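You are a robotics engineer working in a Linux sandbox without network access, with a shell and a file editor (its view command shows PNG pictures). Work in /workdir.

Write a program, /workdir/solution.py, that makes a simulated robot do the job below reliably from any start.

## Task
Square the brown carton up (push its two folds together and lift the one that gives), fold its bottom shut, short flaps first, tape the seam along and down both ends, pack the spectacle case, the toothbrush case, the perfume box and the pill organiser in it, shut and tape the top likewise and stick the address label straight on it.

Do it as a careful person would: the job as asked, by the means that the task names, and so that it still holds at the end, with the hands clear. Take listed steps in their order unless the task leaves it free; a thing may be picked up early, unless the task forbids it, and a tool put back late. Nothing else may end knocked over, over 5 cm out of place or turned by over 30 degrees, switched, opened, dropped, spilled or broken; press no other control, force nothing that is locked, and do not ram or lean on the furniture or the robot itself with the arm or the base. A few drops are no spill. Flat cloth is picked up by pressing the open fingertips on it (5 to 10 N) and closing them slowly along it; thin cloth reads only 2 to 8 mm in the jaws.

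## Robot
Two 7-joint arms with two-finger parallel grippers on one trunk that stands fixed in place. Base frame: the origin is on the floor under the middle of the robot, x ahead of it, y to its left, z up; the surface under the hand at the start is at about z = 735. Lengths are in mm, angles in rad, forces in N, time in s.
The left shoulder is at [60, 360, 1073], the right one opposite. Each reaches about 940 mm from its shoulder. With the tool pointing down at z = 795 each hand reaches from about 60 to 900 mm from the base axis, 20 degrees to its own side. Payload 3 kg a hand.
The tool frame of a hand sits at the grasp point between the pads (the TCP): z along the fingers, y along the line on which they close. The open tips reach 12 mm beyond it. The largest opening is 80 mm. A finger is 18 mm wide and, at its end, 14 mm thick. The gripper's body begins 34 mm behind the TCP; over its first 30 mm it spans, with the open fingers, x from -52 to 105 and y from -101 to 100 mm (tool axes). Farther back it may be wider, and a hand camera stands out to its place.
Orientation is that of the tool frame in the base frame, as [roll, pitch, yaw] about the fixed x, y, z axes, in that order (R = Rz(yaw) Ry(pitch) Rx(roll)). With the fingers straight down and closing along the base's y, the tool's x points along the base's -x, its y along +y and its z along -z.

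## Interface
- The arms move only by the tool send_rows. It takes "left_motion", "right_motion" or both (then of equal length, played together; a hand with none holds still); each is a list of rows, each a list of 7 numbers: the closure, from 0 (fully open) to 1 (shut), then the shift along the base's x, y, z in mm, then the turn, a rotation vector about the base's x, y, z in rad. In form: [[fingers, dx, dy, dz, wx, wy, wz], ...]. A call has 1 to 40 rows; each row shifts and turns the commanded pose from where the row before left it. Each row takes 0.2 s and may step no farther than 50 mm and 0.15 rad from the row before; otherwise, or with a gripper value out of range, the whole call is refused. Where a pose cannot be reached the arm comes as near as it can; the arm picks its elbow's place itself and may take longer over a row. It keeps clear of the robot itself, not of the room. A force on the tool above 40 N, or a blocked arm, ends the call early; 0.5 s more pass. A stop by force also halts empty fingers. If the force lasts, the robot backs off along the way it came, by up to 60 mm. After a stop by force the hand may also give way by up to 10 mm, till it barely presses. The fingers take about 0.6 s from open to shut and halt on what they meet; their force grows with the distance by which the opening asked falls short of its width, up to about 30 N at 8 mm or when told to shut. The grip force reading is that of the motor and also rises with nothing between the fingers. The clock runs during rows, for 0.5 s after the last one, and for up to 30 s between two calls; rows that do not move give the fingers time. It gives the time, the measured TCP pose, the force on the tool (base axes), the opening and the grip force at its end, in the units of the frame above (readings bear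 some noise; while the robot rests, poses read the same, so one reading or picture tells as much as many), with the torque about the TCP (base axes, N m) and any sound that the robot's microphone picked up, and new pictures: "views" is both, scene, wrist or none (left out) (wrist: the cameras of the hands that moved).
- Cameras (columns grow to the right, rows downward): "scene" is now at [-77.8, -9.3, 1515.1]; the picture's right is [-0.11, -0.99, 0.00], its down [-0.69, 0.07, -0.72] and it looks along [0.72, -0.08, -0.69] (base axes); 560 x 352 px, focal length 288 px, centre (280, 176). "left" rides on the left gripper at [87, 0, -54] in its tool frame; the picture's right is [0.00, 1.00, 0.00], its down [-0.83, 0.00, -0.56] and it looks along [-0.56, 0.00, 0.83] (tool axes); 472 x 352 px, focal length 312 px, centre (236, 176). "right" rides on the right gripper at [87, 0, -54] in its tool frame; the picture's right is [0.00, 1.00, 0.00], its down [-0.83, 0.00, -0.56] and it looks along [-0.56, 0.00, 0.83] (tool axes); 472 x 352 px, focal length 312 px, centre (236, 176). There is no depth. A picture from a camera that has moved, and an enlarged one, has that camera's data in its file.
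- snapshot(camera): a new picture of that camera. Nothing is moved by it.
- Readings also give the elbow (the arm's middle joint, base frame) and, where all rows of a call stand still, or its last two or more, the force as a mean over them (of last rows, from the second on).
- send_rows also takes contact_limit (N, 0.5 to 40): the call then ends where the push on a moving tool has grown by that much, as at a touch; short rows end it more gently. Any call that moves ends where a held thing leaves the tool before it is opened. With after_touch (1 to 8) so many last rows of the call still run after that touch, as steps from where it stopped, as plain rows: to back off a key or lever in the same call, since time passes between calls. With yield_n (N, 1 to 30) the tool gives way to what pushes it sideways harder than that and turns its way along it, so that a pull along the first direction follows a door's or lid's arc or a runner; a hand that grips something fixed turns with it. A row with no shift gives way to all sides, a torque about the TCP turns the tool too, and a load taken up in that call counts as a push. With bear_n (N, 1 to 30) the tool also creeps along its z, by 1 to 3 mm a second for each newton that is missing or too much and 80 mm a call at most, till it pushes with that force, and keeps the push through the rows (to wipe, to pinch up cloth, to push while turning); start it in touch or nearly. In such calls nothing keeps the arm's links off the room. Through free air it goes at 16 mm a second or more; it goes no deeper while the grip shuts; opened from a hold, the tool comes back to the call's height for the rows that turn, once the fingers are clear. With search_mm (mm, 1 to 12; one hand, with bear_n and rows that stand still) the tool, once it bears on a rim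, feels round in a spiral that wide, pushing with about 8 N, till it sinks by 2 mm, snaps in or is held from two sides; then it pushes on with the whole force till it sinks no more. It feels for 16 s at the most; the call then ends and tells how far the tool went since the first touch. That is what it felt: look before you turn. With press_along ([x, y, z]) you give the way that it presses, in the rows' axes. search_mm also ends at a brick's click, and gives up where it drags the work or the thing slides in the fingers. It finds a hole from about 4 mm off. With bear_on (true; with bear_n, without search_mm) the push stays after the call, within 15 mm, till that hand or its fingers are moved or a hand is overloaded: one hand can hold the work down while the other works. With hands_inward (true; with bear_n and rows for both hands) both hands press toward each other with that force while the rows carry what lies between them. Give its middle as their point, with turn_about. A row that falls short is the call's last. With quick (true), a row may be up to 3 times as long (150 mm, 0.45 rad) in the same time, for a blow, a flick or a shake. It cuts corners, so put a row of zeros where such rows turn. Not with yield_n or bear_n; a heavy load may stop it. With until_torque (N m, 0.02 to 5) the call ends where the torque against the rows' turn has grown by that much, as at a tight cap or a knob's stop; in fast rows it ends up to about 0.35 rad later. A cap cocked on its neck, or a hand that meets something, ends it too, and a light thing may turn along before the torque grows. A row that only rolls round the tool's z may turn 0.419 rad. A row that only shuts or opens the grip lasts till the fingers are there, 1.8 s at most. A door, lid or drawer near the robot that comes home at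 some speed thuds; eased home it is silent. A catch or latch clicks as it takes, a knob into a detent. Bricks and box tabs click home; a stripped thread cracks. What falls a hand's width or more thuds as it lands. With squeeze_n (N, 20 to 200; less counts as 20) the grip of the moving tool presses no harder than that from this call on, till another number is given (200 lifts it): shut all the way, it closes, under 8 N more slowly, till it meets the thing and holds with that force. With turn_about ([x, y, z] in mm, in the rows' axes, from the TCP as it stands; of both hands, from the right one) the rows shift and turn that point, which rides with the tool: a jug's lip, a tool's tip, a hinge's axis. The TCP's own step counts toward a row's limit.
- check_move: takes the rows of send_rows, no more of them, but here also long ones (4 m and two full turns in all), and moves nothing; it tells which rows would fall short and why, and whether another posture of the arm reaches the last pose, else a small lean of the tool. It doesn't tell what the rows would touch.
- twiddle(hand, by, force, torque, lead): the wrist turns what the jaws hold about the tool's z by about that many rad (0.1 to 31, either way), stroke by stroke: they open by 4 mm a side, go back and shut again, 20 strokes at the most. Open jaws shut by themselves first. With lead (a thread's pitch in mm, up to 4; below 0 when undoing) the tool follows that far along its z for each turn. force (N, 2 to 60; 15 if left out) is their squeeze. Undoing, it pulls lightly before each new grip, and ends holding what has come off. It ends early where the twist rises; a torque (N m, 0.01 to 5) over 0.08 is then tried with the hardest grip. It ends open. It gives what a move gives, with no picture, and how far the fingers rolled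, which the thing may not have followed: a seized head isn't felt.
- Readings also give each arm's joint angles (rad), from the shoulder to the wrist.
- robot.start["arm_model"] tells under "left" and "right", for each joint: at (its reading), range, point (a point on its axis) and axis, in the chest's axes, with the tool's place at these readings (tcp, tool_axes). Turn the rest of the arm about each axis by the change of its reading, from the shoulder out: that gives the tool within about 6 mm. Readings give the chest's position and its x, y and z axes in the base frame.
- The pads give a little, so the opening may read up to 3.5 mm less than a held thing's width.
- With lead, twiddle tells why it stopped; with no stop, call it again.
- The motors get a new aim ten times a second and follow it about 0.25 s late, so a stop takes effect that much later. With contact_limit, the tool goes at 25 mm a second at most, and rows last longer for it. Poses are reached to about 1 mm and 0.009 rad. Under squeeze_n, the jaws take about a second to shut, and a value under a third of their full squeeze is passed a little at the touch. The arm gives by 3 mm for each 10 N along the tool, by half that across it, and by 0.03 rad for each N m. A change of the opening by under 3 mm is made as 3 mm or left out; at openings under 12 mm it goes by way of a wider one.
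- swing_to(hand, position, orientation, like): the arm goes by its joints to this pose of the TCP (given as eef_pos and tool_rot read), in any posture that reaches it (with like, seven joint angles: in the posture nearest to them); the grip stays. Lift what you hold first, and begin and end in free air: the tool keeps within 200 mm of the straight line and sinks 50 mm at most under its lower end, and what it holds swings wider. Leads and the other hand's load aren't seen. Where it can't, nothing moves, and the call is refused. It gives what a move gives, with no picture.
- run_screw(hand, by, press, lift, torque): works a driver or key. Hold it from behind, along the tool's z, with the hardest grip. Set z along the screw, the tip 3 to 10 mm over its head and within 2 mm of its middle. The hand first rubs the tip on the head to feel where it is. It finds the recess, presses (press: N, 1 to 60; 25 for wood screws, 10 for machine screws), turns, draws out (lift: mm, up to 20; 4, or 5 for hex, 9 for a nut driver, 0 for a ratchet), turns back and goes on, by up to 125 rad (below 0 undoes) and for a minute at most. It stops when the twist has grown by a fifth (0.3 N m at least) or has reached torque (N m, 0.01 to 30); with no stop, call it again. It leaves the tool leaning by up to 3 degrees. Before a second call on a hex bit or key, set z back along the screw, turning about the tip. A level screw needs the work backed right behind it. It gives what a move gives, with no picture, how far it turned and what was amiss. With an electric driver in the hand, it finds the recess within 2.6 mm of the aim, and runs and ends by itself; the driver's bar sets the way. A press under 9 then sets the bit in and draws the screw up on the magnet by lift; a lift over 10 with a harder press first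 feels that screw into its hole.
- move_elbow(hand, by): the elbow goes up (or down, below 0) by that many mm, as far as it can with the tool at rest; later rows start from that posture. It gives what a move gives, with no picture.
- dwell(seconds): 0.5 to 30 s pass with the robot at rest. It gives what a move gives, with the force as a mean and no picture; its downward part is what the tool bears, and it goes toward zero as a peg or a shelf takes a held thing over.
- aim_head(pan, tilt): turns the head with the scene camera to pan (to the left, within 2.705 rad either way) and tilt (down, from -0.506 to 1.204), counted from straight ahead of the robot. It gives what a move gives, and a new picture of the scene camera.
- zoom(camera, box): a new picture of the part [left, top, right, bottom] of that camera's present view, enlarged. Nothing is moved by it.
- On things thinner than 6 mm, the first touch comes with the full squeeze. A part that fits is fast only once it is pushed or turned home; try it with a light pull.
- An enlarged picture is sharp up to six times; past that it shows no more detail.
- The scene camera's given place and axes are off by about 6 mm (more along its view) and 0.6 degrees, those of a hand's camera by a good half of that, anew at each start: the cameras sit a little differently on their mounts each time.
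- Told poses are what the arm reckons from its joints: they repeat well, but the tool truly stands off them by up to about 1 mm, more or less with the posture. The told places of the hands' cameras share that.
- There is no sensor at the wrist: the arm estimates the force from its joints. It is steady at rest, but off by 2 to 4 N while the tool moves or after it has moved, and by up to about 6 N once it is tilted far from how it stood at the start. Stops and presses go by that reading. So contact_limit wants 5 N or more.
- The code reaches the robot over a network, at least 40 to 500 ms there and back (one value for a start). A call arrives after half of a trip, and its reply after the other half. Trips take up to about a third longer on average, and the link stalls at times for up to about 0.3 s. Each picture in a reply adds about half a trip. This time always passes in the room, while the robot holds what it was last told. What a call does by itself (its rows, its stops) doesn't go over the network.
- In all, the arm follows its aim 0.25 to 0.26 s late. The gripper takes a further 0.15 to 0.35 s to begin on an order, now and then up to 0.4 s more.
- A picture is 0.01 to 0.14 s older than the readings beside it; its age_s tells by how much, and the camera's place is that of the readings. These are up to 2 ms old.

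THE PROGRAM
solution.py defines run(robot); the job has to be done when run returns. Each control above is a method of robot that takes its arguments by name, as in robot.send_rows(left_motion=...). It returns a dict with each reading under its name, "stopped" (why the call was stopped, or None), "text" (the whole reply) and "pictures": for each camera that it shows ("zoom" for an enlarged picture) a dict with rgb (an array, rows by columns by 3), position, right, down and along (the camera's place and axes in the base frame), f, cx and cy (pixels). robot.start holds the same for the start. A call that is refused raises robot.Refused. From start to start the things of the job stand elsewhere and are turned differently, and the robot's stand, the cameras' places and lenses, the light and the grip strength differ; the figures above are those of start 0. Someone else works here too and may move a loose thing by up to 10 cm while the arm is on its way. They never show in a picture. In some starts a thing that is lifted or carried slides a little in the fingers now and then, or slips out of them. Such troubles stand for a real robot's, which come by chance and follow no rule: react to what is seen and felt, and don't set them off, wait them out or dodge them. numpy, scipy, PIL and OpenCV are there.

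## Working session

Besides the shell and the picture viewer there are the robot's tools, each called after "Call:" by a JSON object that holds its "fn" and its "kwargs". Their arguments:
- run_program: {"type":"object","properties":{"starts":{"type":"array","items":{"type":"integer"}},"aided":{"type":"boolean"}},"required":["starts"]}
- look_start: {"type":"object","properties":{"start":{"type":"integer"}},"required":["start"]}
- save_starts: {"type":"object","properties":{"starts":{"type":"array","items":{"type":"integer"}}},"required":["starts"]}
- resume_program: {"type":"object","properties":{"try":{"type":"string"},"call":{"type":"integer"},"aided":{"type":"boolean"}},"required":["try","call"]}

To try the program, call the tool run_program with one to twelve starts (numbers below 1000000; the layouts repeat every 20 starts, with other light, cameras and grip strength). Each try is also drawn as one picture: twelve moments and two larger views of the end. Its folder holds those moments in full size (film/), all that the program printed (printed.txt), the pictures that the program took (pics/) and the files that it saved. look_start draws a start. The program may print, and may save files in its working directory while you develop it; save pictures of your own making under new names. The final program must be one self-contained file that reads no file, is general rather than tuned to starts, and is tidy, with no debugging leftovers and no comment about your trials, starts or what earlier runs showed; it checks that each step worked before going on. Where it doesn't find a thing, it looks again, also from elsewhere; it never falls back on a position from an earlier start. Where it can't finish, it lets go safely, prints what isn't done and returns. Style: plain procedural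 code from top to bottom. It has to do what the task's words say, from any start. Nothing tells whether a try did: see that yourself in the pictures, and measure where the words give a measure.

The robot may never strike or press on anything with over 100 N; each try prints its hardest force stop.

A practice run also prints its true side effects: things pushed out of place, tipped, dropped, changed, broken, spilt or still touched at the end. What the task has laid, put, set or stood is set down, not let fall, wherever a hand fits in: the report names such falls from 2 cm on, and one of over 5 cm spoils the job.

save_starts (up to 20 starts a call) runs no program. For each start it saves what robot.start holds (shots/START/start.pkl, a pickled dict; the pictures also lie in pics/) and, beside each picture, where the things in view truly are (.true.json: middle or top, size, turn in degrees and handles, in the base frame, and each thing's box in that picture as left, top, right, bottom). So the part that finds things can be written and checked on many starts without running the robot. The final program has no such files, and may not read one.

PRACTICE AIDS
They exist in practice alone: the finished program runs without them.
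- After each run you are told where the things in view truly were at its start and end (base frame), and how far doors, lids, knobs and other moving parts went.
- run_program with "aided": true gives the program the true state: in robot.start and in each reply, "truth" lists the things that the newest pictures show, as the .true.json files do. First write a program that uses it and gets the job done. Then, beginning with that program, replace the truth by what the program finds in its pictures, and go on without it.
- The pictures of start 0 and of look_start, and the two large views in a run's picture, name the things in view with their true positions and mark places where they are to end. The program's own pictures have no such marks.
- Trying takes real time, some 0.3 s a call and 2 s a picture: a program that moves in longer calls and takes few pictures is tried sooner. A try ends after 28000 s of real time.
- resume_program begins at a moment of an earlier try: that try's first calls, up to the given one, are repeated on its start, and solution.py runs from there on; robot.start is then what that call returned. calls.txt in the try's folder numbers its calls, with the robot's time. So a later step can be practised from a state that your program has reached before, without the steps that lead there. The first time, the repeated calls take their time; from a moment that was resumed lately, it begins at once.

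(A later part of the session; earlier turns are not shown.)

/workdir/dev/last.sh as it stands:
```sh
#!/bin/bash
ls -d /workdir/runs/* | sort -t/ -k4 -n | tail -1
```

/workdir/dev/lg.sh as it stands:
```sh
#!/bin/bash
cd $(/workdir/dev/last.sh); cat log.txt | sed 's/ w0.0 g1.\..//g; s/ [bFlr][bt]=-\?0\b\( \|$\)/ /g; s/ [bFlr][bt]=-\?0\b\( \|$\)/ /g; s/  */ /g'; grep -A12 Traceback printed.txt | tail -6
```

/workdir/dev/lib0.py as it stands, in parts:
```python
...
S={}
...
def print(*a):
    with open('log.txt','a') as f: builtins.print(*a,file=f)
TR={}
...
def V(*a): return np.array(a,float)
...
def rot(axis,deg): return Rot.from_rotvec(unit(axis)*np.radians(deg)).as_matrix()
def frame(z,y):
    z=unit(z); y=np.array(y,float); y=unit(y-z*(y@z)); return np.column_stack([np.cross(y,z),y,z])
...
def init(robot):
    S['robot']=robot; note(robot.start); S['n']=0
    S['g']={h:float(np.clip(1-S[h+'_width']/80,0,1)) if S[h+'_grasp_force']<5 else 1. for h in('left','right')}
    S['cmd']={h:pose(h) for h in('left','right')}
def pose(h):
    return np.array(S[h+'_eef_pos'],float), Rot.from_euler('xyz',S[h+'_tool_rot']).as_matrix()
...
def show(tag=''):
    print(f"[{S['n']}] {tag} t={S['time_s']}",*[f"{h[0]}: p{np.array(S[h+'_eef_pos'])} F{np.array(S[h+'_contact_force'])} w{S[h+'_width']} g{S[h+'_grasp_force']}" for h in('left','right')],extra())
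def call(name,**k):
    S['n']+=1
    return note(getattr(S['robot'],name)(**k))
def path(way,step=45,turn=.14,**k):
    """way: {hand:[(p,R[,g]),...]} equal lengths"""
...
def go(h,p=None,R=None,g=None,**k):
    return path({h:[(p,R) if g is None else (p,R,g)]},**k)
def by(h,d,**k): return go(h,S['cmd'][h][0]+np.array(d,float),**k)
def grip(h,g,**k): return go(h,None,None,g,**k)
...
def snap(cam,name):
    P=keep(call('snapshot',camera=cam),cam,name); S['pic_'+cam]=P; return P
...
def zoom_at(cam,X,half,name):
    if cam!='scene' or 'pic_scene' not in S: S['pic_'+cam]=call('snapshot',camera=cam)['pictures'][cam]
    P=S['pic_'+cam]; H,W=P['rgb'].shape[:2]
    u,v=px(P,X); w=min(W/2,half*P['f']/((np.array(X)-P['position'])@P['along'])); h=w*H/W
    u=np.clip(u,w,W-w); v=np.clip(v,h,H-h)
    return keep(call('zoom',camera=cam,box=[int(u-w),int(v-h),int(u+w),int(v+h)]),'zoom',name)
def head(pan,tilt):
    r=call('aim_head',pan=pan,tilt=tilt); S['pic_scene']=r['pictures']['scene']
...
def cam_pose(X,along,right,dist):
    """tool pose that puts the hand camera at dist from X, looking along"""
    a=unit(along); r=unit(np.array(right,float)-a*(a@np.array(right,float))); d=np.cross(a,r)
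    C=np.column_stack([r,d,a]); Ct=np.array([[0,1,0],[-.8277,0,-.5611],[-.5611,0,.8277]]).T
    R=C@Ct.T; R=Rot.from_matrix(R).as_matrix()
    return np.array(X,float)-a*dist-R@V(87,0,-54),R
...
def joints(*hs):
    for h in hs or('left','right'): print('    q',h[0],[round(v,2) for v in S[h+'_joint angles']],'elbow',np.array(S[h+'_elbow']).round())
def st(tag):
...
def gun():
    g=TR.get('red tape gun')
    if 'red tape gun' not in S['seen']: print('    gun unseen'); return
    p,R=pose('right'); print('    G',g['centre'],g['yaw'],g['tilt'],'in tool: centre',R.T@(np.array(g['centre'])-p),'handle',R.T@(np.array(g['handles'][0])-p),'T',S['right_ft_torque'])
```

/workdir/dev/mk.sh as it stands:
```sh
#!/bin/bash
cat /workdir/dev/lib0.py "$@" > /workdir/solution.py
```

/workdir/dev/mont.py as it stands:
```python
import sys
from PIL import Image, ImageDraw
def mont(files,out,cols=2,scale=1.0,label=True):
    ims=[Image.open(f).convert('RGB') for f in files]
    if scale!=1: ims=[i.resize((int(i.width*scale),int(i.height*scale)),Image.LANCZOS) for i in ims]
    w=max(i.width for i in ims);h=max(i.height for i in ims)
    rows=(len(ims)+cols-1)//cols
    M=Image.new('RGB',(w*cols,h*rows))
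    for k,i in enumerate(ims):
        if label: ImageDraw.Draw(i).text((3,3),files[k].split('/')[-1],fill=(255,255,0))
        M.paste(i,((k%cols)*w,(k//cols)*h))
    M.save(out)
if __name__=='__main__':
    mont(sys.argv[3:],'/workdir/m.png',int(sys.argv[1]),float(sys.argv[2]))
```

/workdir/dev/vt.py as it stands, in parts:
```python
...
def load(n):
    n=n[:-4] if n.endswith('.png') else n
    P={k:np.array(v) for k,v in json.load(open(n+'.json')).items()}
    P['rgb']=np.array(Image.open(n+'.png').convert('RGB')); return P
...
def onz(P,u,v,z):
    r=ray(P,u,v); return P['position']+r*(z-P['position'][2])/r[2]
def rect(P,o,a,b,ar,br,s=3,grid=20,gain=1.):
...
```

View /workdir/runs/013_start16/film.png

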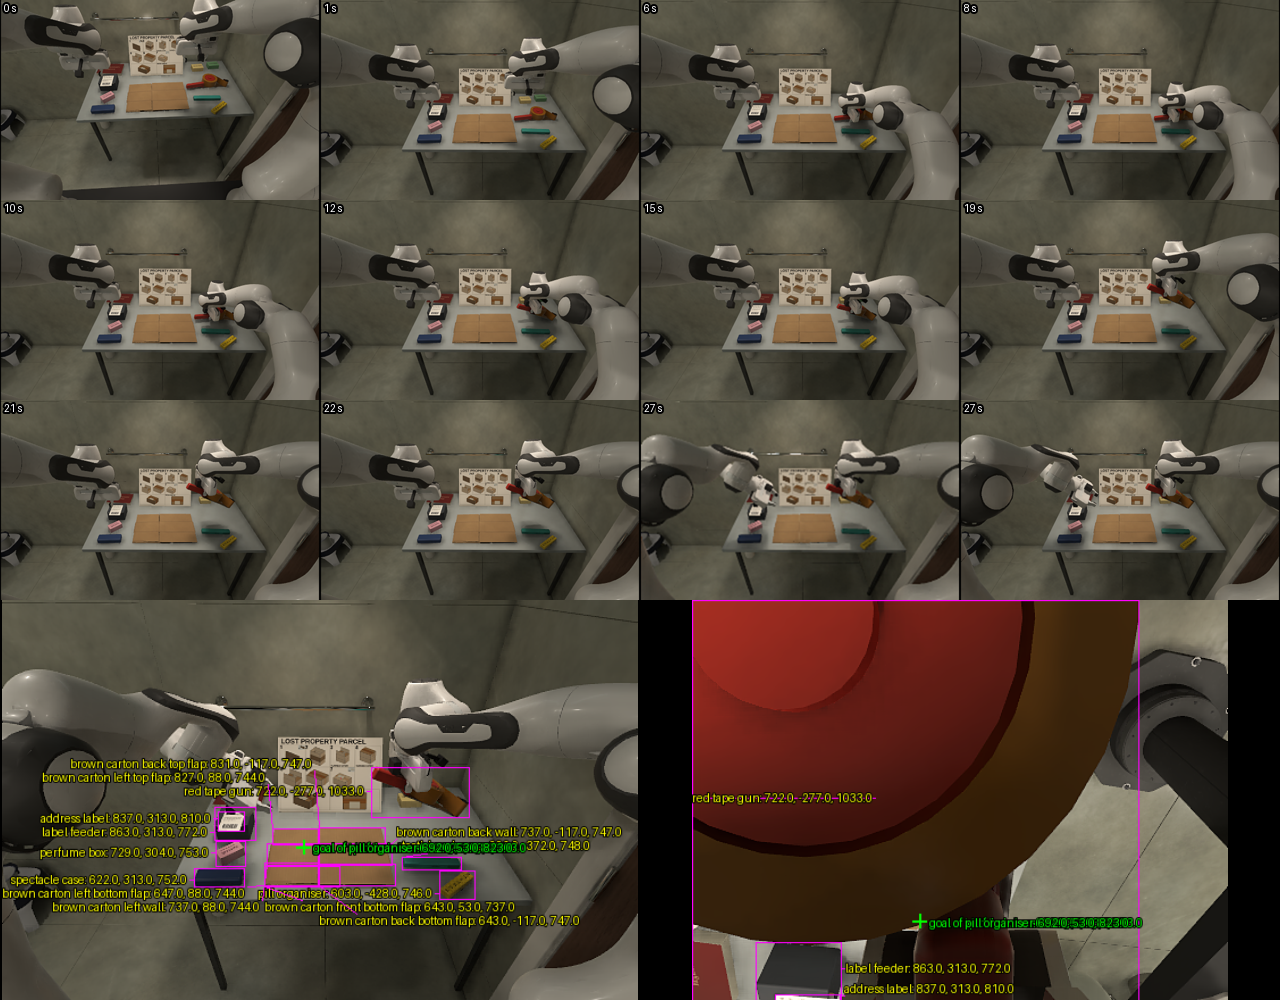

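```bash
cd /workdir; cat > dev/e9.py <<'E'
def run(robot):
    init(robot)
    head(-1.0,1.0); snap('scene','w1')
    head(-1.9,.9); snap('scene','w2')
    head(0,.6); snap('scene','x')
    g=TR['red tape gun']; t=np.radians(g['yaw']); a=V(np.cos(t),np.sin(t),0); H=np.array(g['handles'][0]); print(g)
    X=H+a*200+V(0,0,0)
    p,R=cam_pose(X,[.15,0,-1],[0,1,0],170); go('right',p,R); show(); joints('right'); snap('right','n1'); zoom_at('right',H+a*225,45,'n2')
E
dev/mk.sh dev/e9.py
```

```text
(no output)
```

Call:
{"fn": "run_program", "kwargs": {"starts": [16,14], "aided": true}}

```text
start 16: the program ran to its end; ended at 10 s after 10 calls; force stops 0; side effects: none; picture: runs/014_start16/film.png
truly, at the start (base frame, mm): brown carton middle [737.0, 53.0, 737.0], turned -90.0 degrees; spectacle case middle [622.0, 313.0, 752.0], turned -88.0 degrees; brown carton inside top [692.0, 53.0, 823.0], turned -90.0 degrees; toothbrush case middle [692.0, -372.0, 748.0], turned -92.0 degrees; perfume box middle [729.0, 304.0, 753.0], turned 129.0 degrees; pill organiser middle [603.0, -428.0, 746.0], turned 126.0 degrees; address label middle [837.0, 313.0, 810.0], turned -90.0 degrees; brown carton back bottom flap middle [643.0, -117.0, 747.0], turned to 0.0 degrees (shut 90.0, open 0.0); brown carton back wall middle [737.0, -117.0, 747.0], turned to 178.0 degrees (shut 90.0, open 0.0); brown carton back top flap middle [831.0, -117.0, 747.0], turned to 0.0 degrees (shut 90.0, open 0.0); brown carton left bottom flap middle [647.0, 88.0, 744.0], turned to 0.0 degrees (shut 90.0, open 0.0); brown carton front bottom flap middle [643.0, 53.0, 737.0], turned to 0.0 degrees (shut 90.0, open 0.0); red tape gun middle [846.0, -396.0, 764.0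], turned -80.0 degrees; brown carton left wall middle [737.0, 88.0, 744.0], turned to 2.0 degrees (shut 90.0, open 0.0); label feeder middle [863.0, 313.0, 772.0], turned -90.0 degrees
truly, at the end (base frame, mm): brown carton middle [737.0, 53.0, 737.0], turned -90.0 degrees; spectacle case middle [622.0, 313.0, 752.0], turned -88.0 degrees; brown carton inside top [692.0, 53.0, 823.0], turned -90.0 degrees; toothbrush case middle [692.0, -372.0, 748.0], turned -92.0 degrees; perfume box middle [729.0, 304.0, 753.0], turned 129.0 degrees; pill organiser middle [603.0, -428.0, 746.0], turned 126.0 degrees; address label middle [837.0, 313.0, 810.0], turned -90.0 degrees; red tape gun middle [846.0, -396.0, 764.0], turned -80.0 degrees; pack of tie-on tags middle [1052.0, -382.0, 752.0], turned -87.0 degrees; brown carton right top flap middle [827.0, -152.0, 740.0], turned to -0.0 degrees (shut 90.0, open 0.0); brown carton right wall middle [737.0, -152.0, 740.0], turned to 2.0 degrees (shut 90.0, open 0.0); brown carton back top flap middle [831.0, -117.0, 747.0], turned to 0.0 degrees (shut 90.0, open 0.0); brown carton back wall middle [737.0, -117.0, 747.0], turned to 178.0 degrees (shut 90.0, open 0.0); brown carton right bottom flap middle [647.0, -152.0, 740.0], turned to -0.0 degrees (shut 90.0, open 0.0); pack of rubber bands middle [1082.0, -522.0, 752.0], turned -87.0 degrees; brown carton back bottom flap middle [643.0, -117.0, 747.0], turned to 0.0 degrees (shut 90.0, open 0.0)
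truly, parts that move: brown carton back bottom flap turns from 90 (shut) to 0 (open) degrees: 0 at the start, 0 to 0 on the way, 0 at the end; brown carton back wall turns from 90 (shut) to 0 (open) degrees: 178 at the start, 178 to 178 on the way, 178 at the end; brown carton back top flap turns from 90 (shut) to 0 (open) degrees: 0 at the start, 0 to 0 on the way, 0 at the end; brown carton left bottom flap turns from 90 (shut) to 0 (open) degrees: 0 at the start, 0 to 0 on the way, 0 at the end; brown carton front bottom flap turns from 90 (shut) to 0 (open) degrees: 0 at the start, 0 to 0 on the way, 0 at the end; brown carton left wall turns from 90 (shut) to 0 (open) degrees: 2 at the start, 2 to 2 on the way, 2 at the end; brown carton right bottom flap turns from 90 (shut) to 0 (open) degrees: -0 at the start, -0 to -0 on the way, -0 at the end; brown carton right top flap turns from 90 (shut) to 0 (open) degrees: -0 at the start, -0 to -0 on the way, -0 at the end

start 14: the program crashed; ended at 7 s after 6 calls; force stops 0; side effects: none; picture: runs/014_start14/film.png
truly, at the start (base frame, mm): brown carton middle [713.0, -28.0, 737.0], turned -93.0 degrees; spectacle case middle [615.0, 276.0, 752.0], turned 95.0 degrees; brown carton inside top [668.0, -26.0, 823.0], turned -93.0 degrees; toothbrush case middle [673.0, -465.0, 748.0], turned -82.0 degrees; perfume box middle [703.0, 228.0, 753.0], turned -72.0 degrees; pill organiser middle [591.0, -396.0, 746.0], turned 77.0 degrees; address label middle [814.0, 200.0, 810.0], turned -93.0 degrees; brown carton back bottom flap middle [611.0, -193.0, 747.0], turned to 0.0 degrees (shut 90.0, open 0.0); brown carton back wall middle [705.0, -197.0, 747.0], turned to 178.0 degrees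 (shut 90.0, open 0.0); label feeder middle [840.0, 199.0, 772.0], turned -93.0 degrees; brown carton left bottom flap middle [625.0, 12.0, 744.0], turned to 0.0 degrees (shut 90.0, open 0.0); brown carton front bottom flap middle [619.0, -23.0, 737.0], turned to 0.0 degrees (shut 90.0, open 0.0); brown carton left wall middle [714.0, 7.0, 744.0], turned to 2.0 degrees (shut 90.0, open 0.0); brown carton back top flap middle [798.0, -202.0, 747.0], turned to 0.0 degrees (shut 90.0, open 0.0); brown carton left top flap middle [804.0, 3.0, 744.0], turned to 0.0 degrees (shut 90.0, open 0.0); brown carton front top flap middle [806.0, -32.0, 737.0], turned to 0.0 degrees (shut 90.0, open 0.0)
truly, at the end (base frame, mm): brown carton middle [713.0, -28.0, 737.0], turned -93.0 degrees; spectacle case middle [615.0, 276.0, 752.0], turned 95.0 degrees; brown carton inside top [668.0, -26.0, 823.0], turned -93.0 degrees; toothbrush case middle [673.0, -465.0, 748.0], turned -82.0 degrees; perfume box middle [703.0, 228.0, 753.0], turned -72.0 degrees; pill organiser middle [591.0, -396.0, 746.0], turned 77.0 degrees; address label middle [814.0, 200.0, 810.0], turned -93.0 degrees; brown carton back bottom flap middle [611.0, -193.0, 747.0], turned to 0.0 degrees (shut 90.0, open 0.0); brown carton back wall middle [705.0, -197.0, 747.0], turned to 178.0 degrees (shut 90.0, open 0.0); label feeder middle [840.0, 199.0, 772.0], turned -93.0 degrees; brown carton left bottom flap middle [625.0, 12.0, 744.0], turned to 0.0 degrees (shut 90.0, open 0.0); brown carton front bottom flap middle [619.0, -23.0, 737.0], turned to 0.0 degrees (shut 90.0, open 0.0); brown carton left wall middle [714.0, 7.0, 744.0], turned to 2.0 degrees (shut 90.0, open 0.0); brown carton back top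 flap middle [798.0, -202.0, 747.0], turned to 0.0 degrees (shut 90.0, open 0.0); brown carton left top flap middle [804.0, 3.0, 744.0], turned to 0.0 degrees (shut 90.0, open 0.0); brown carton front top flap middle [806.0, -32.0, 737.0], turned to 0.0 degrees (shut 90.0, open 0.0)
truly, parts that move: brown carton back bottom flap turns from 90 (shut) to 0 (open) degrees: 0 at the start, 0 to 0 on the way, 0 at the end; brown carton back wall turns from 90 (shut) to 0 (open) degrees: 178 at the start, 178 to 178 on the way, 178 at the end; brown carton left bottom flap turns from 90 (shut) to 0 (open) degrees: 0 at the start, 0 to 0 on the way, 0 at the end; brown carton front bottom flap turns from 90 (shut) to 0 (open) degrees: 0 at the start, 0 to 0 on the way, 0 at the end; brown carton left wall turns from 90 (shut) to 0 (open) degrees: 2 at the start, 2 to 2 on the way, 2 at the end; brown carton back top flap turns from 90 (shut) to 0 (open) degrees: 0 at the start, 0 to 0 on the way, 0 at the end; brown carton left top flap turns from 90 (shut) to 0 (open) degrees: 0 at the start, 0 to 0 on the way, 0 at the end; brown carton front top flap turns from 90 (shut) to 0 (open) degrees: 0 at the start, 0 to 0 on the way, 0 at the end
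Traceback (most recent call last):
  File "solution.py", line 102, in run
    g=TR['red tape gun']; t=np.radians(g['yaw']); a=V(np.cos(t),np.sin(t),0); H=np.array(g['handles'][0]); print(g)
      ~~^^^^^^^^^^^^^^^^
KeyError: 'red tape gun'
```

```bash
cd /workdir; python3 dev/mont.py 3 1.0 runs/014_start16/{w1,w2,n1,n2}.png runs/014_start14/{w1,x}.png; head -3 runs/014_start16/log.txt | cut -c1-400
```

```text
{'name': 'red tape gun', 'centre': [846.0, -396.0, 764.0], 'size': [307.0, 125.0, 58.0], 'yaw': -80.0, 'tilt': 0, 'foot_top_z': [735.0, 793.0], 'handles': [[813.0, -307.0, 764.0]]}
[7]  t=9.1 l: p[ 554.9  282.2 1069.2] F[-1.7  0.3  0.7] w80.0 g0.0 r: p[ 798.2 -408.4  923.6] F[-0.7 -2.1  0.3] w80.0 g0.2 right hand out of reach, approached as far as the arm can: row 7 (row 7: the arm is stretched; short by 19.0 mm and 0.017 rad)
    q r [-0.06, 1.22, -0.01, 0.46, -0.01, 1.76, -0.07] elbow [ 384. -380. 1106.]
```

View /workdir/m.png

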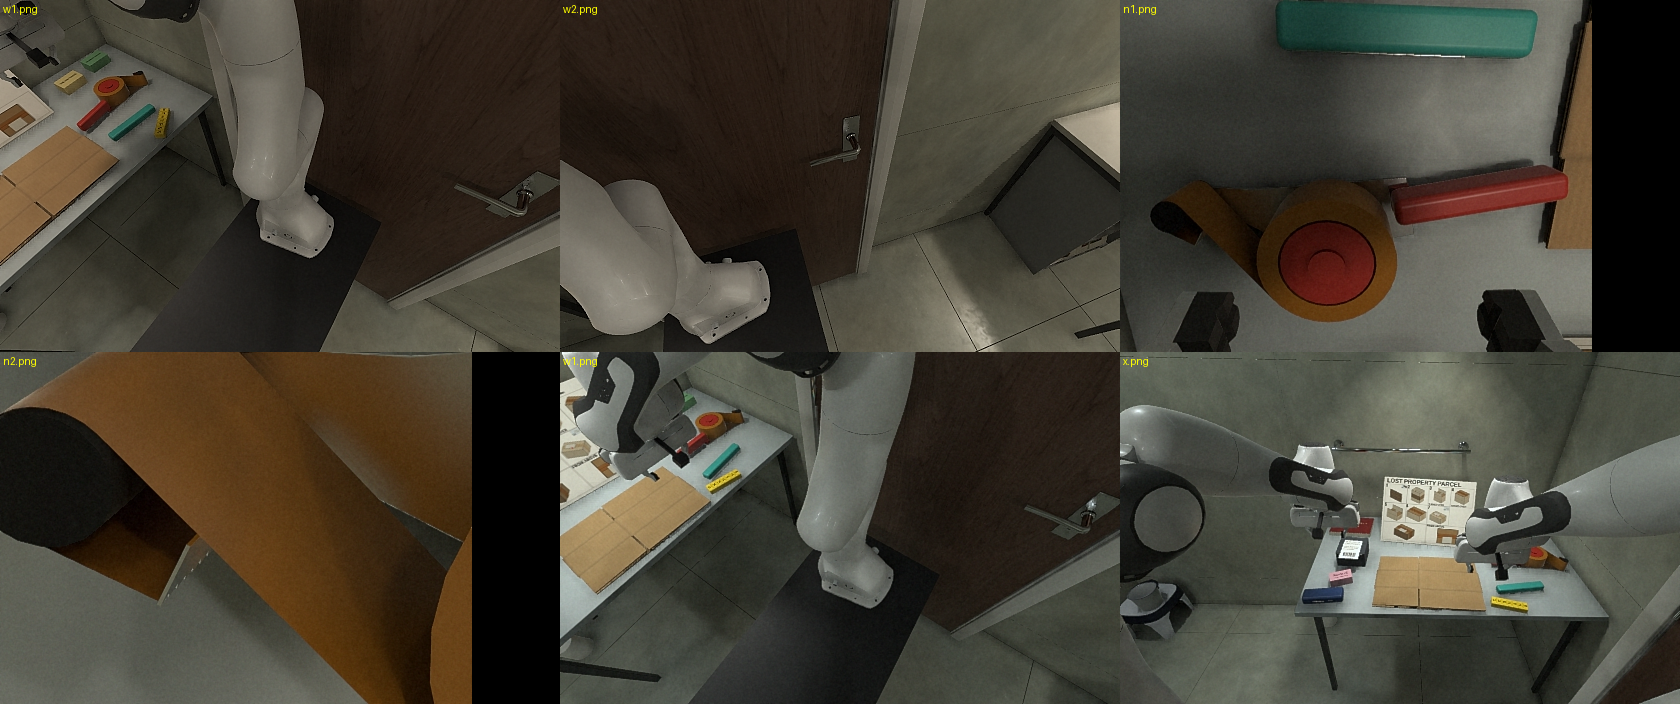

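```bash
cd /workdir; python3 - <<'E'
import sys; sys.path.insert(0,'dev')
from vt import *
np.set_printoptions(precision=0,suppress=True)
P=load('runs/014_start16/w2'); print(P['position'])
for u,v in[(300,272),(250,281),(312,247),(428,211)]: print(onz(P,u,v,0))
a=rect(load('runs/014_start16/w1'),(0,0,0),(1,0,0),(0,1,0),(-700,1300),(-1000,-300),s=.6,grid=100,gain=2.)
b=rect(P,(0,0,0),(1,0,0),(0,1,0),(-1200,800),(-1000,-300),s=.6,grid=100,gain=2.)
c=rect(load('runs/014_start14/w1'),(0,0,0),(1,0,0),(0,1,0),(-700,1300),(-1000,-300),s=.6,grid=100,gain=1.5)
M=Image.new('RGB',(1200,1260))
for i,k in enumerate((a,b,c)): M.paste(k,(0,420*i))
M.save('m.png')
E
```

```text
[-190.  -75. 1503.]
[-463. -546.    0.]
[-198. -587.    0.]
[-579. -657.    0.]
[-1349.  -644.     0.]
```

View /workdir/m.png

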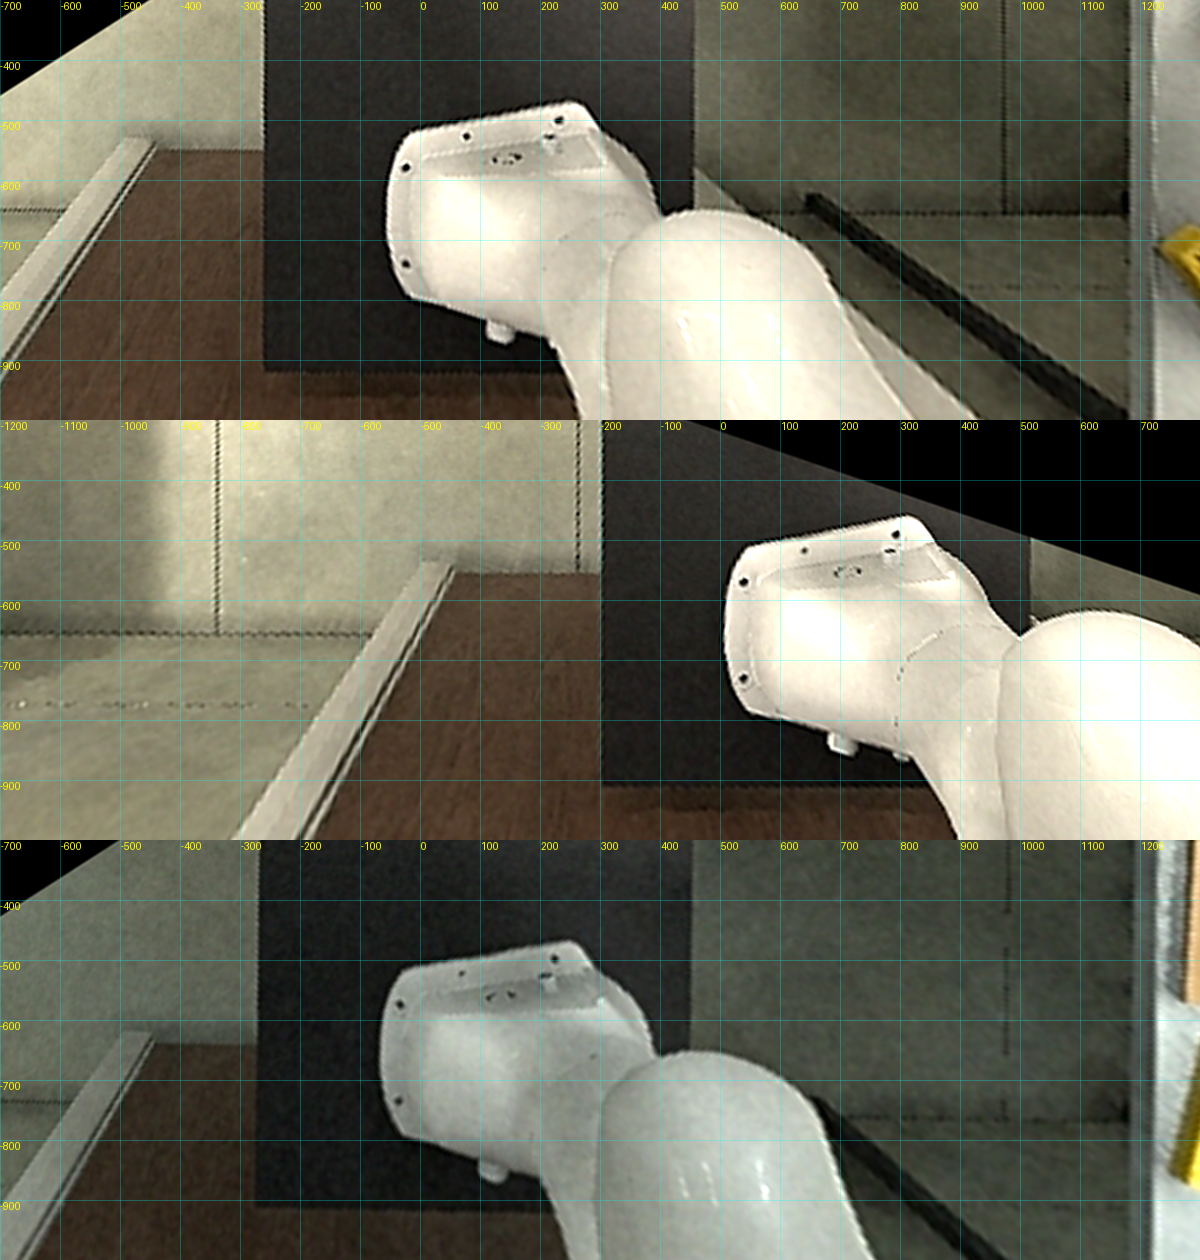

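```bash
cd /workdir; cat > dev/lib1.py <<'E'

LIM=np.array([[-2.862,2.862],[-1.727,1.727],[-2.862,2.862],[.105,3.036],[-2.862,2.862],[-.575,3.124],[-3.647,2.076]])
SH={'left':V(60,360,1073),'right':V(60,-360,1073)}
SG={'left':V(-1,1,-1,1,-1,1,-1),'right':np.ones(7)}
def about(i,t):
    t=np.asarray(t,float); M=np.zeros(t.shape+(3,3)); j,k=(i+1)%3,(i+2)%3
    M[...,i,i]=1; M[...,j,j]=M[...,k,k]=np.cos(t); M[...,k,j]=np.sin(t); M[...,j,k]=-np.sin(t); return M
OFF=[V(0,0,0),V(0,0,0),V(0,0,316),V(82.5,0,0),V(-82.5,0,384),V(0,0,0),V(-88,0,0)]
def chain(h,q):
    q=np.asarray(q,float)*SG[h]; R=np.eye(3); p=SH[h]; out=[]
    for i in range(7):
        p=p+R@OFF[i]; R=R@about(1 if i%2 else 2,q[...,i]); out.append((p+0*R[...,0],R))
    return out+[(p+207*R[...,2],R)]
def postures(h,p,R,n=240):
    q7=np.tile(np.linspace(-np.pi,np.pi,n,endpoint=False),4); b5=np.repeat([0,0,1,1],n); b2=np.repeat([1,-1,1,-1],n)
    R6=R@about(2,-q7); W=p-207*R[:,2]+88*R6[...,0]-SH[h]
    A,B=316*384-82.5**2,82.5*700
    with np.errstate(invalid='ignore'):
        q4=np.arctan2(B,A)+np.arccos(((W**2).sum(1)-2*82.5**2-316**2-384**2)/2/np.hypot(A,B))
        u=about(1,-q4)@V(82.5,0,316)+OFF[4]; w=np.einsum('nji,nj->ni',R6,W)
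        q5=np.arcsin(-w[:,1]/u[:,0])
    q5=np.where(b5,np.pi-q5,q5)
    q6=np.arctan2(u[:,0]*np.cos(q5),u[:,2])-np.arctan2(w[:,0],w[:,2])
    R3=R6@about(1,-q6)@about(2,-q5)@about(1,-q4)
    q2=b2*np.arccos(np.clip(R3[:,2,2],-1,1)); q1=np.arctan2(b2*R3[:,1,2],b2*R3[:,0,2]); q3=np.arctan2(b2*R3[:,2,1],-b2*R3[:,2,0])
    Q=np.stack([q1,q2,q3,q4,q5,q6,q7],1)*SG[h]; mid=LIM.mean(1)
    Q=Q[np.isfinite(Q).all(1)]; Q=(Q-mid+np.pi)%(2*np.pi)-np.pi+mid
    return Q[((Q>LIM[:,0])&(Q<LIM[:,1])).all(1)]
BALLS=[(2,(0,0,0),58),(2,(0,0,-100),62),(3,(0,68,0),50),(3,(0,-68,0),50),(3,(-82.5,0,80),60),(4,(0,0,-200),62),(4,(0,0,0),58),(4,(0,85,0),48),(4,(0,-85,0),48),(6,(0,0,-35),50),(6,(0,0,60),50),
       (7,(0,70,-66),36),(7,(0,-70,-66),36),(7,(87,0,-62),24)]
RAD=np.array([b[2] for b in BALLS])
def balls(h,Q):
    c=chain(h,Q); return np.stack([c[i][0]+c[i][1]@V(*o) for i,o,r in BALLS],-2)
def qnow(h): return np.array(S[h+'_joint angles'])
def ymin(Q):
    B=balls('right',Q); return np.where(B[...,0]-RAD<560,B[...,1]-RAD,B[...,1]-RAD+120).min(-1)
def posture(h,p,R,near=None,wall=-500):
    Q=postures(h,np.array(p,float),R)
    if not len(Q): return None
    near=V(0,.4,0,1.8,0,1,-.8) if near is None else near
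    m=np.minimum(Q-LIM[:,0],LIM[:,1]-Q)
    c=((Q-near)**2*V(1,1,1,.3,.3,.3,.2)).sum(1)+20*(np.clip(.5-m,0,None)**2).sum(1)
    if h=='right': c+=(np.clip(wall+30-ymin(Q),0,None)/20)**2
    return Q[c.argmin()]
def swing(h,p=None,R=None,q=None):
    if p is None: p,R=chain(h,q)[-1]
    if q is None: q=posture(h,p,R)
    r=call('swing_to',hand=h,position=[float(v) for v in p],orientation=[float(v) for v in Rot.from_matrix(R).as_euler('xyz')],like=[float(v) for v in q])
    S['cmd'][h]=pose(h); return r
REST=V(0,-.5,0,1.9,0,1.74,0)
def joints(*hs):
    for h in hs or('left','right'): print('    q',h[0],[round(v,2) for v in S[h+'_joint angles']],'ymin %d'%ymin(qnow(h)) if h=='right' else '')
E
cat > dev/mk.sh <<'E'
#!/bin/bash
cat /workdir/dev/lib0.py /workdir/dev/lib1.py "$@" > /workdir/solution.py
E
cat dev/lib0.py dev/lib1.py > dev/L.py; python3 - <<'E'
import sys,builtins,time; sys.path.insert(0,'dev')
from L import *
print=builtins.print
np.set_printoptions(precision=2,suppress=True,linewidth=200)
q=V(-0.68,0.56,1.06,1.66,-0.51,1.23,-1.27)
for h in('left','right'):
    p,R=chain(h,q)[-1]; t=time.time(); Q=postures(h,p,R); print(p,len(Q),time.time()-t,abs(chain(h,Q)[-1][0]-p).max(),abs(chain(h,Q)[-1][1]-R).max(),Q[abs(Q-q).sum(1).argmin()])
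print(ymin(q), chain('left',[0.075, 0.108, 0.035, 2.014, -0.003, 1.019, 0.112])[-1]); print(chain('right',REST)[-1])
for name,z in(('fwd',[1,0,0]),('diag',[1,1,0]),('left',[0,1,0])):
  for sx in(1,-1):
    for p in([700,-200,950],[700,0,950],[600,100,950],[800,-100,1100],[500,100,1080]):
        R=frame(z,np.cross(z,[0,0,-sx])); q=posture('right',p,R); print(name,sx,p,q,None if q is None else ymin(q).round())
E
```

```text
[ 698.77  241.97 1051.73] 93 0.0031168460845947266 6.821210263296962e-13 1.0772632785815972e-15 [-0.66  0.54  1.03  1.66 -0.49  1.22 -1.28]
[ 698.77 -241.97 1051.73] 93 0.0006823539733886719 6.821210263296962e-13 1.1486037815311434e-15 [-0.66  0.54  1.03  1.66 -0.49  1.22 -1.28]
-538.523128101224 (array([ 631.11,  297.31, 1040.53]), array([[-1., -0.,  0.],
       [-0.,  1., -0.],
       [-0., -0., -1.]]))
(array([ 433.62, -360.  , 1329.58]), array([[-1.,  0.,  0.],
       [ 0.,  1.,  0.],
       [-0.,  0., -1.]]))
fwd 1 [700, -200, 950] [ 0.78  0.44 -0.45  2.22 -2.72  1.03 -3.17] -357.0
fwd 1 [700, 0, 950] [ 1.27  0.76 -0.72  1.86 -2.2   0.79 -3.32] -280.0
fwd 1 [600, 100, 950] [ 1.42  0.69 -0.59  1.91 -1.96  0.95 -3.53] -287.0
fwd 1 [800, -100, 1100] [ 1.14  0.68 -0.93  1.64 -2.44  0.44 -3.25] -299.0
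fwd 1 [500, 100, 1080] [-0.83 -1.55  1.55  2.31 -0.08  0.    1.62] -262.0
fwd -1 [700, -200, 950] [ 0.63  0.42 -0.3   2.23 -2.74  1.05 -0.08] -376.0
fwd -1 [700, 0, 950] [ 0.57  0.59  0.08  1.91 -2.41  1.1  -0.45] -357.0
fwd -1 [600, 100, 950] [ 0.63  0.6   0.3   1.95 -2.24  1.31 -0.58] -350.0
fwd -1 [800, -100, 1100] [ 0.35  0.45  0.04  1.72 -2.52  0.7  -0.52] -397.0
fwd -1 [500, 100, 1080] [ 0.46  0.23  0.62  2.2  -2.03  1.32 -0.73] -400.0
diag 1 [700, -200, 950] [-0.01  0.44  0.09  2.17  2.34  1.16 -2.8 ] -472.0
diag 1 [700, 0, 950] [-0.07  0.65  0.55  1.92  2.63  0.86 -3.14] -444.0
diag 1 [600, 100, 950] [ 1.99  1.68 -1.38  2.03 -2.86  0.86 -1.73] -225.0
diag 1 [800, -100, 1100] [ 0.17  0.46  0.11  1.71  2.33  0.75 -2.54] -430.0
diag 1 [500, 100, 1080] None None
diag -1 [700, -200, 950] [-0.01  0.44  0.09  2.17  2.34  1.16  0.34] -472.0
diag -1 [700, 0, 950] [-0.19  0.71  0.69  1.91  2.61  0.82 -0.08] -465.0
diag -1 [600, 100, 950] [-0.3   0.88  1.02  2.03  2.86  0.86 -0.55] -490.0
diag -1 [800, -100, 1100] [0.09 0.47 0.21 1.7  2.31 0.72 0.58] -440.0
diag -1 [500, 100, 1080] None None
left 1 [700, -200, 950] [ 0.4   0.83 -0.6   1.71  1.83  1.92 -2.41] -455.0
left 1 [700, 0, 950] [ 0.29  0.77 -0.04  1.62  1.78  1.42 -2.41] -399.0
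left 1 [600, 100, 950] [ 0.17  0.67  0.36  1.84  1.82  1.13 -2.59] -400.0
left 1 [800, -100, 1100] [ 0.32  0.82 -0.38  1.25  1.84  1.64 -2.02] -416.0
left 1 [500, 100, 1080] [ 0.27  0.18  0.32  2.2   1.99  1.14 -2.49] -411.0
left -1 [700, -200, 950] [ 0.4   0.83 -0.6   1.71  1.83  1.92  0.73] -455.0
left -1 [700, 0, 950] [ 0.29  0.77 -0.04  1.62  1.78  1.42  0.73] -399.0
left -1 [600, 100, 950] [0.17 0.67 0.36 1.84 1.82 1.13 0.55] -400.0
left -1 [800, -100, 1100] [ 0.32  0.82 -0.38  1.25  1.84  1.64  1.13] -416.0
left -1 [500, 100, 1080] [0.27 0.18 0.32 2.2  1.99 1.14 0.65] -411.0
```

```bash
cd /workdir; cat > dev/e10.py <<'E'
def run(robot):
    init(robot)
    for h in('right','left'): swing(h,q=REST); show('rest'); joints(h)
    head(0,.72); snap('scene','s0')
    g=TR['red tape gun']; t=np.radians(g['yaw']); a=V(np.cos(t),np.sin(t),0); H=np.array(g['handles'][0]); print(g)
    R=frame([0,0,-1],np.cross([0,0,-1],-a))
    P=H+a*46
    grip('right',.4)
    swing('right',P+V(0,0,120),R); show('over'); joints('right')
    go('right',P+V(0,0,-4),R,views='both',step=20); show('at'); gun(); joints('right')
    go('right',P+V(0,0,-17),R,contact_limit=6,step=2,views='both'); show('palm'); gun(); joints('right')
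    grip('right',1,views='both'); show('shut'); gun()
    by('right',[0,0,10],step=3,views='both'); show('lift'); gun()
    by('right',[0,0,60],step=10,views='both'); show('lift'); gun()
    zoom_at('scene',P+V(0,-60,70),200,'a')
    W=V(700,-100,1080)
    go('right',V(720,-330,1080),R,step=25,views='both'); show(); gun(); joints('right')
    z=rot([0,0,1],-30)@V(0,1,0); R2=frame(z,np.cross(z,[0,0,1]))
    p0,R0=S['cmd']['right']; w=Rot.from_matrix(R2@R0.T).as_rotvec()
    for s in np.arange(1,7)/6:
        go('right',p0+(W-p0)*s,Rot.from_rotvec(w*s).as_matrix()@R0); joints('right')
    snap('scene','x'); show(); gun()
    X=W+V(0,0,-192)
    p,Rl=cam_pose(X+V(0,0,50),-z,np.cross(-z,[0,0,1]),260); swing('left',p,Rl); show(); joints('left'); snap('left','e')
E
dev/mk.sh dev/e10.py
```

```text
(no output)
```

Call:
{"fn": "run_program", "kwargs": {"starts": [14], "aided": true}}

```text
start 14: the program crashed; ended at 6 s after 4 calls; force stops 0; side effects: none; picture: runs/015_start14/film.png
truly, at the start (base frame, mm): brown carton middle [713.0, -28.0, 737.0], turned -93.0 degrees; spectacle case middle [615.0, 276.0, 752.0], turned 95.0 degrees; brown carton inside top [668.0, -26.0, 823.0], turned -93.0 degrees; toothbrush case middle [673.0, -465.0, 748.0], turned -82.0 degrees; perfume box middle [703.0, 228.0, 753.0], turned -72.0 degrees; pill organiser middle [591.0, -396.0, 746.0], turned 77.0 degrees; address label middle [814.0, 200.0, 810.0], turned -93.0 degrees; brown carton back bottom flap middle [611.0, -193.0, 747.0], turned to 0.0 degrees (shut 90.0, open 0.0); brown carton back wall middle [705.0, -197.0, 747.0], turned to 178.0 degrees (shut 90.0, open 0.0); label feeder middle [840.0, 199.0, 772.0], turned -93.0 degrees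; brown carton left bottom flap middle [625.0, 12.0, 744.0], turned to 0.0 degrees (shut 90.0, open 0.0); brown carton front bottom flap middle [619.0, -23.0, 737.0], turned to 0.0 degrees (shut 90.0, open 0.0); brown carton left wall middle [714.0, 7.0, 744.0], turned to 2.0 degrees (shut 90.0, open 0.0); brown carton back top flap middle [798.0, -202.0, 747.0], turned to 0.0 degrees (shut 90.0, open 0.0); brown carton left top flap middle [804.0, 3.0, 744.0], turned to 0.0 degrees (shut 90.0, open 0.0); brown carton front top flap middle [806.0, -32.0, 737.0], turned to 0.0 degrees (shut 90.0, open 0.0)
truly, at the end (base frame, mm): brown carton middle [713.0, -28.0, 737.0], turned -93.0 degrees; spectacle case middle [615.0, 276.0, 752.0], turned 95.0 degrees; brown carton inside top [668.0, -26.0, 823.0], turned -93.0 degrees; toothbrush case middle [673.0, -465.0, 748.0], turned -82.0 degrees; perfume box middle [703.0, 228.0, 753.0], turned -72.0 degrees; pill organiser middle [591.0, -396.0, 746.0], turned 77.0 degrees; address label middle [814.0, 200.0, 810.0], turned -93.0 degrees
truly, parts that move: brown carton back bottom flap turns from 90 (shut) to 0 (open) degrees: 0 at the start, 0 to 0 on the way, 0 at the end; brown carton back wall turns from 90 (shut) to 0 (open) degrees: 178 at the start, 178 to 178 on the way, 178 at the end; brown carton left bottom flap turns from 90 (shut) to 0 (open) degrees: 0 at the start, 0 to 0 on the way, 0 at the end; brown carton front bottom flap turns from 90 (shut) to 0 (open) degrees: 0 at the start, 0 to 0 on the way, 0 at the end; brown carton left wall turns from 90 (shut) to 0 (open) degrees: 2 at the start, 2 to 2 on the way, 2 at the end; brown carton back top flap turns from 90 (shut) to 0 (open) degrees: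 0 at the start, 0 to 0 on the way, 0 at the end; brown carton left top flap turns from 90 (shut) to 0 (open) degrees: 0 at the start, 0 to 0 on the way, 0 at the end; brown carton front top flap turns from 90 (shut) to 0 (open) degrees: 0 at the start, 0 to 0 on the way, 0 at the end
Traceback (most recent call last):
  File "solution.py", line 153, in run
    g=TR['red tape gun']; t=np.radians(g['yaw']); a=V(np.cos(t),np.sin(t),0); H=np.array(g['handles'][0]); print(g)
      ~~^^^^^^^^^^^^^^^^
KeyError: 'red tape gun'
```

```bash
cd /workdir; dev/lg.sh | cut -c1-400; d=$(dev/last.sh); python3 dev/mont.py 2 1 $d/{s0,a,x,e}.png
```

```text
[1] rest t=2.1 l: p[ 633.1 224.7 1018.3] F[-0.9 -1.7 0.6] w79.9 g0.1 r: p[ 433.4 -360. 1329.8] F[0.7 1.8 0.9] w79.9 g0.1 
 q r [0.01, -0.5, -0.0, 1.9, -0.01, 1.74, 0.0] ymin -492
[2] rest t=4.2 l: p[ 433. 360.4 1329.3] F[-0.8 -0.5 -0.5] w79.9 g0.0 r: p[ 433.6 -360.2 1329.4] F[-0.4 1. 1.6] w79.9 g0.1 
 q l [0.01, -0.5, -0.01, 1.9, 0.0, 1.74, -0.0] 
  File "solution.py", line 153, in run
    g=TR['red tape gun']; t=np.radians(g['yaw']); a=V(np.cos(t),np.sin(t),0); H=np.array(g['handles'][0]); print(g)
      ~~^^^^^^^^^^^^^^^^
KeyError: 'red tape gun'Traceback (most recent call last):
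  File "/workdir/dev/mont.py", line 14, in <module>
    mont(sys.argv[3:],'/workdir/m.png',int(sys.argv[1]),float(sys.argv[2]))
    ~~~~^^^^^^^^^^^^^^^^^^^^^^^^^^^^^^^^^^^^^^^^^^^^^^^^^^^^^^^^^^^^^^^^^^^
  File "/workdir/dev/mont.py", line 4, in mont
    ims=[Image.open(f).convert('RGB') for f in files]
         ~~~~~~~~~~^^^
    fp = builtins.open(filename, "rb")
FileNotFoundError: [Errno 2] No such file or directory: '/workdir/runs/015_start14/a.png'
```

View /workdir/runs/015_start14/s0.png

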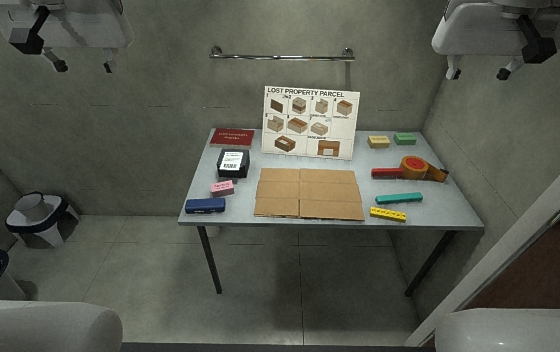

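```bash
cd /workdir; python3 - <<'E'
s=open('dev/e10.py').read()
s=s.replace("head(0,.72); snap('scene','s0')","""head(0,.72); print(S['seen']); snap('scene','s0'); print(S['seen'])
    if 'red tape gun' not in TR: zoom_at('scene',V(830,-450,764),200,'z'); print(S['seen'])
    if 'red tape gun' not in TR: head(-.4,.6); print(S['seen'])
    if 'red tape gun' not in TR: swing('right',V(650,-400,1000),D); snap('right','z'); print(S['seen'])""")
open('dev/e10.py','w').write(s)
E
dev/mk.sh dev/e10.py; cat runs/015_start14/pics/*scene.json | head -30; ls runs/015_start14/pics
```

```text
{"position": [-78.2, -6.8, 1513.9], "right": [-0.0787, -0.9969, 0.0], "down": [-0.6965, 0.055, -0.7155], "along": [0.7133, -0.0563, -0.6986], "f": 272.6, "cx": 280.0, "cy": 176.0, "age_s": 0.046}{"position": [-75.5, -0.1, 1518.3], "right": [-0.0009, -1.0, 0.0], "down": [-0.6612, 0.0006, -0.7502], "along": [0.7502, -0.0007, -0.6612], "f": 272.6, "cx": 280.0, "cy": 176.0, "age_s": 0.056}{"position": [-75.5, -0.1, 1518.4], "right": [-0.0008, -1.0, 0.0], "down": [-0.6612, 0.0006, -0.7502], "along": [0.7502, -0.0006, -0.6612], "f": 272.6, "cx": 280.0, "cy": 176.0, "age_s": 0.029}000_left.json
000_left.png
000_right.json
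000_right.png
000_scene.json
000_scene.png
003_scene.json
003_scene.png
004_scene.json
004_scene.png
```

Call:
{"fn": "run_program", "kwargs": {"starts": [14], "aided": true}}

```text
start 14: the program crashed; ended at 36 s after 24 calls; force stops 0; side effects: lp gun is still touched; picture: runs/016_start14/film.png
truly, at the start (base frame, mm): brown carton middle [713.0, -28.0, 737.0], turned -93.0 degrees; spectacle case middle [615.0, 276.0, 752.0], turned 95.0 degrees; brown carton inside top [668.0, -26.0, 823.0], turned -93.0 degrees; toothbrush case middle [673.0, -465.0, 748.0], turned -82.0 degrees; perfume box middle [703.0, 228.0, 753.0], turned -72.0 degrees; pill organiser middle [591.0, -396.0, 746.0], turned 77.0 degrees; address label middle [814.0, 200.0, 810.0], turned -93.0 degrees; brown carton back bottom flap middle [611.0, -193.0, 747.0], turned to 0.0 degrees (shut 90.0, open 0.0); brown carton back wall middle [705.0, -197.0, 747.0], turned to 178.0 degrees (shut 90.0, open 0.0); label feeder middle [840.0, 199.0, 772.0], turned -93.0 degrees; brown carton left bottom flap middle [625.0, 12.0, 744.0], turned to 0.0 degrees (shut 90.0, open 0.0); brown carton front bottom flap middle [619.0, -23.0, 737.0], turned to 0.0 degrees (shut 90.0, open 0.0); brown carton left wall middle [714.0, 7.0, 744.0], turned to 2.0 degrees (shut 90.0, open 0.0); brown carton back top flap middle [798.0, -202.0, 747.0], turned to 0.0 degrees (shut 90.0, open 0.0); brown carton left top flap middle [804.0, 3.0, 744.0], turned to 0.0 degrees (shut 90.0, open 0.0); brown carton front top flap middle [806.0, -32.0, 737.0], turned to 0.0 degrees (shut 90.0, open 0.0)
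truly, at the end (base frame, mm): brown carton middle [713.0, -28.0, 737.0], turned -93.0 degrees; spectacle case middle [615.0, 276.0, 752.0], turned 95.0 degrees; brown carton inside top [668.0, -26.0, 823.0], turned -93.0 degrees; toothbrush case middle [673.0, -465.0, 748.0], turned -82.0 degrees; perfume box middle [703.0, 228.0, 753.0], turned -72.0 degrees; pill organiser middle [591.0, -396.0, 746.0], turned 77.0 degrees; address label middle [814.0, 200.0, 810.0], turned -93.0 degrees; red tape gun middle [706.0, -121.0, 1029.0], turned 17.0 degrees; brown carton back wall middle [705.0, -197.0, 747.0], turned to 178.0 degrees (shut 90.0, open 0.0); brown carton left wall middle [714.0, 7.0, 744.0], turned to 2.0 degrees (shut 90.0, open 0.0); brown carton back bottom flap middle [611.0, -193.0, 747.0], turned to 0.0 degrees (shut 90.0, open 0.0); brown carton front bottom flap middle [619.0, -23.0, 737.0], turned to 0.0 degrees (shut 90.0, open 0.0); brown carton left bottom flap middle [625.0, 12.0, 744.0], turned to 0.0 degrees (shut 90.0, open 0.0); brown carton back top flap middle [798.0, -202.0, 747.0], turned to 0.0 degrees (shut 90.0, open 0.0); brown carton front top flap middle [806.0, -32.0, 737.0], turned to 0.0 degrees (shut 90.0, open 0.0); brown carton left top flap middle [804.0, 3.0, 744.0], turned to 0.0 degrees (shut 90.0, open 0.0)
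truly, parts that move: brown carton back bottom flap turns from 90 (shut) to 0 (open) degrees: 0 at the start, 0 to 0 on the way, 0 at the end; brown carton back wall turns from 90 (shut) to 0 (open) degrees: 178 at the start, 178 to 178 on the way, 178 at the end; brown carton left bottom flap turns from 90 (shut) to 0 (open) degrees: 0 at the start, 0 to 0 on the way, 0 at the end; brown carton front bottom flap turns from 90 (shut) to 0 (open) degrees: 0 at the start, 0 to 0 on the way, 0 at the end; brown carton left wall turns from 90 (shut) to 0 (open) degrees: 2 at the start, 2 to 2 on the way, 2 at the end; brown carton back top flap turns from 90 (shut) to 0 (open) degrees: 0 at the start, 0 to 0 on the way, 0 at the end; brown carton left top flap turns from 90 (shut) to 0 (open) degrees: 0 at the start, 0 to 0 on the way, 0 at the end; brown carton front top flap turns from 90 (shut) to 0 (open) degrees: 0 at the start, 0 to 0 on the way, 0 at the end
Traceback (most recent call last):
  File "solution.py", line 175, in run
    p,Rl=cam_pose(X+V(0,0,50),-z,np.cross(-z,[0,0,1]),260); swing('left',p,Rl); show(); joints('left'); snap('left','e')
                                                            ~~~~~^^^^^^^^^^^^^
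  File "solution.py", line 144, in swing
    r=call('swing_to',hand=h,position=[float(v) for v in p],orientation=[float(v) for v in Rot.from_matrix(R).as_euler('xyz')],like=[float(v) for v in q])
                                                                                                                                                       ^
TypeError: 'NoneType' object is not iterable
```

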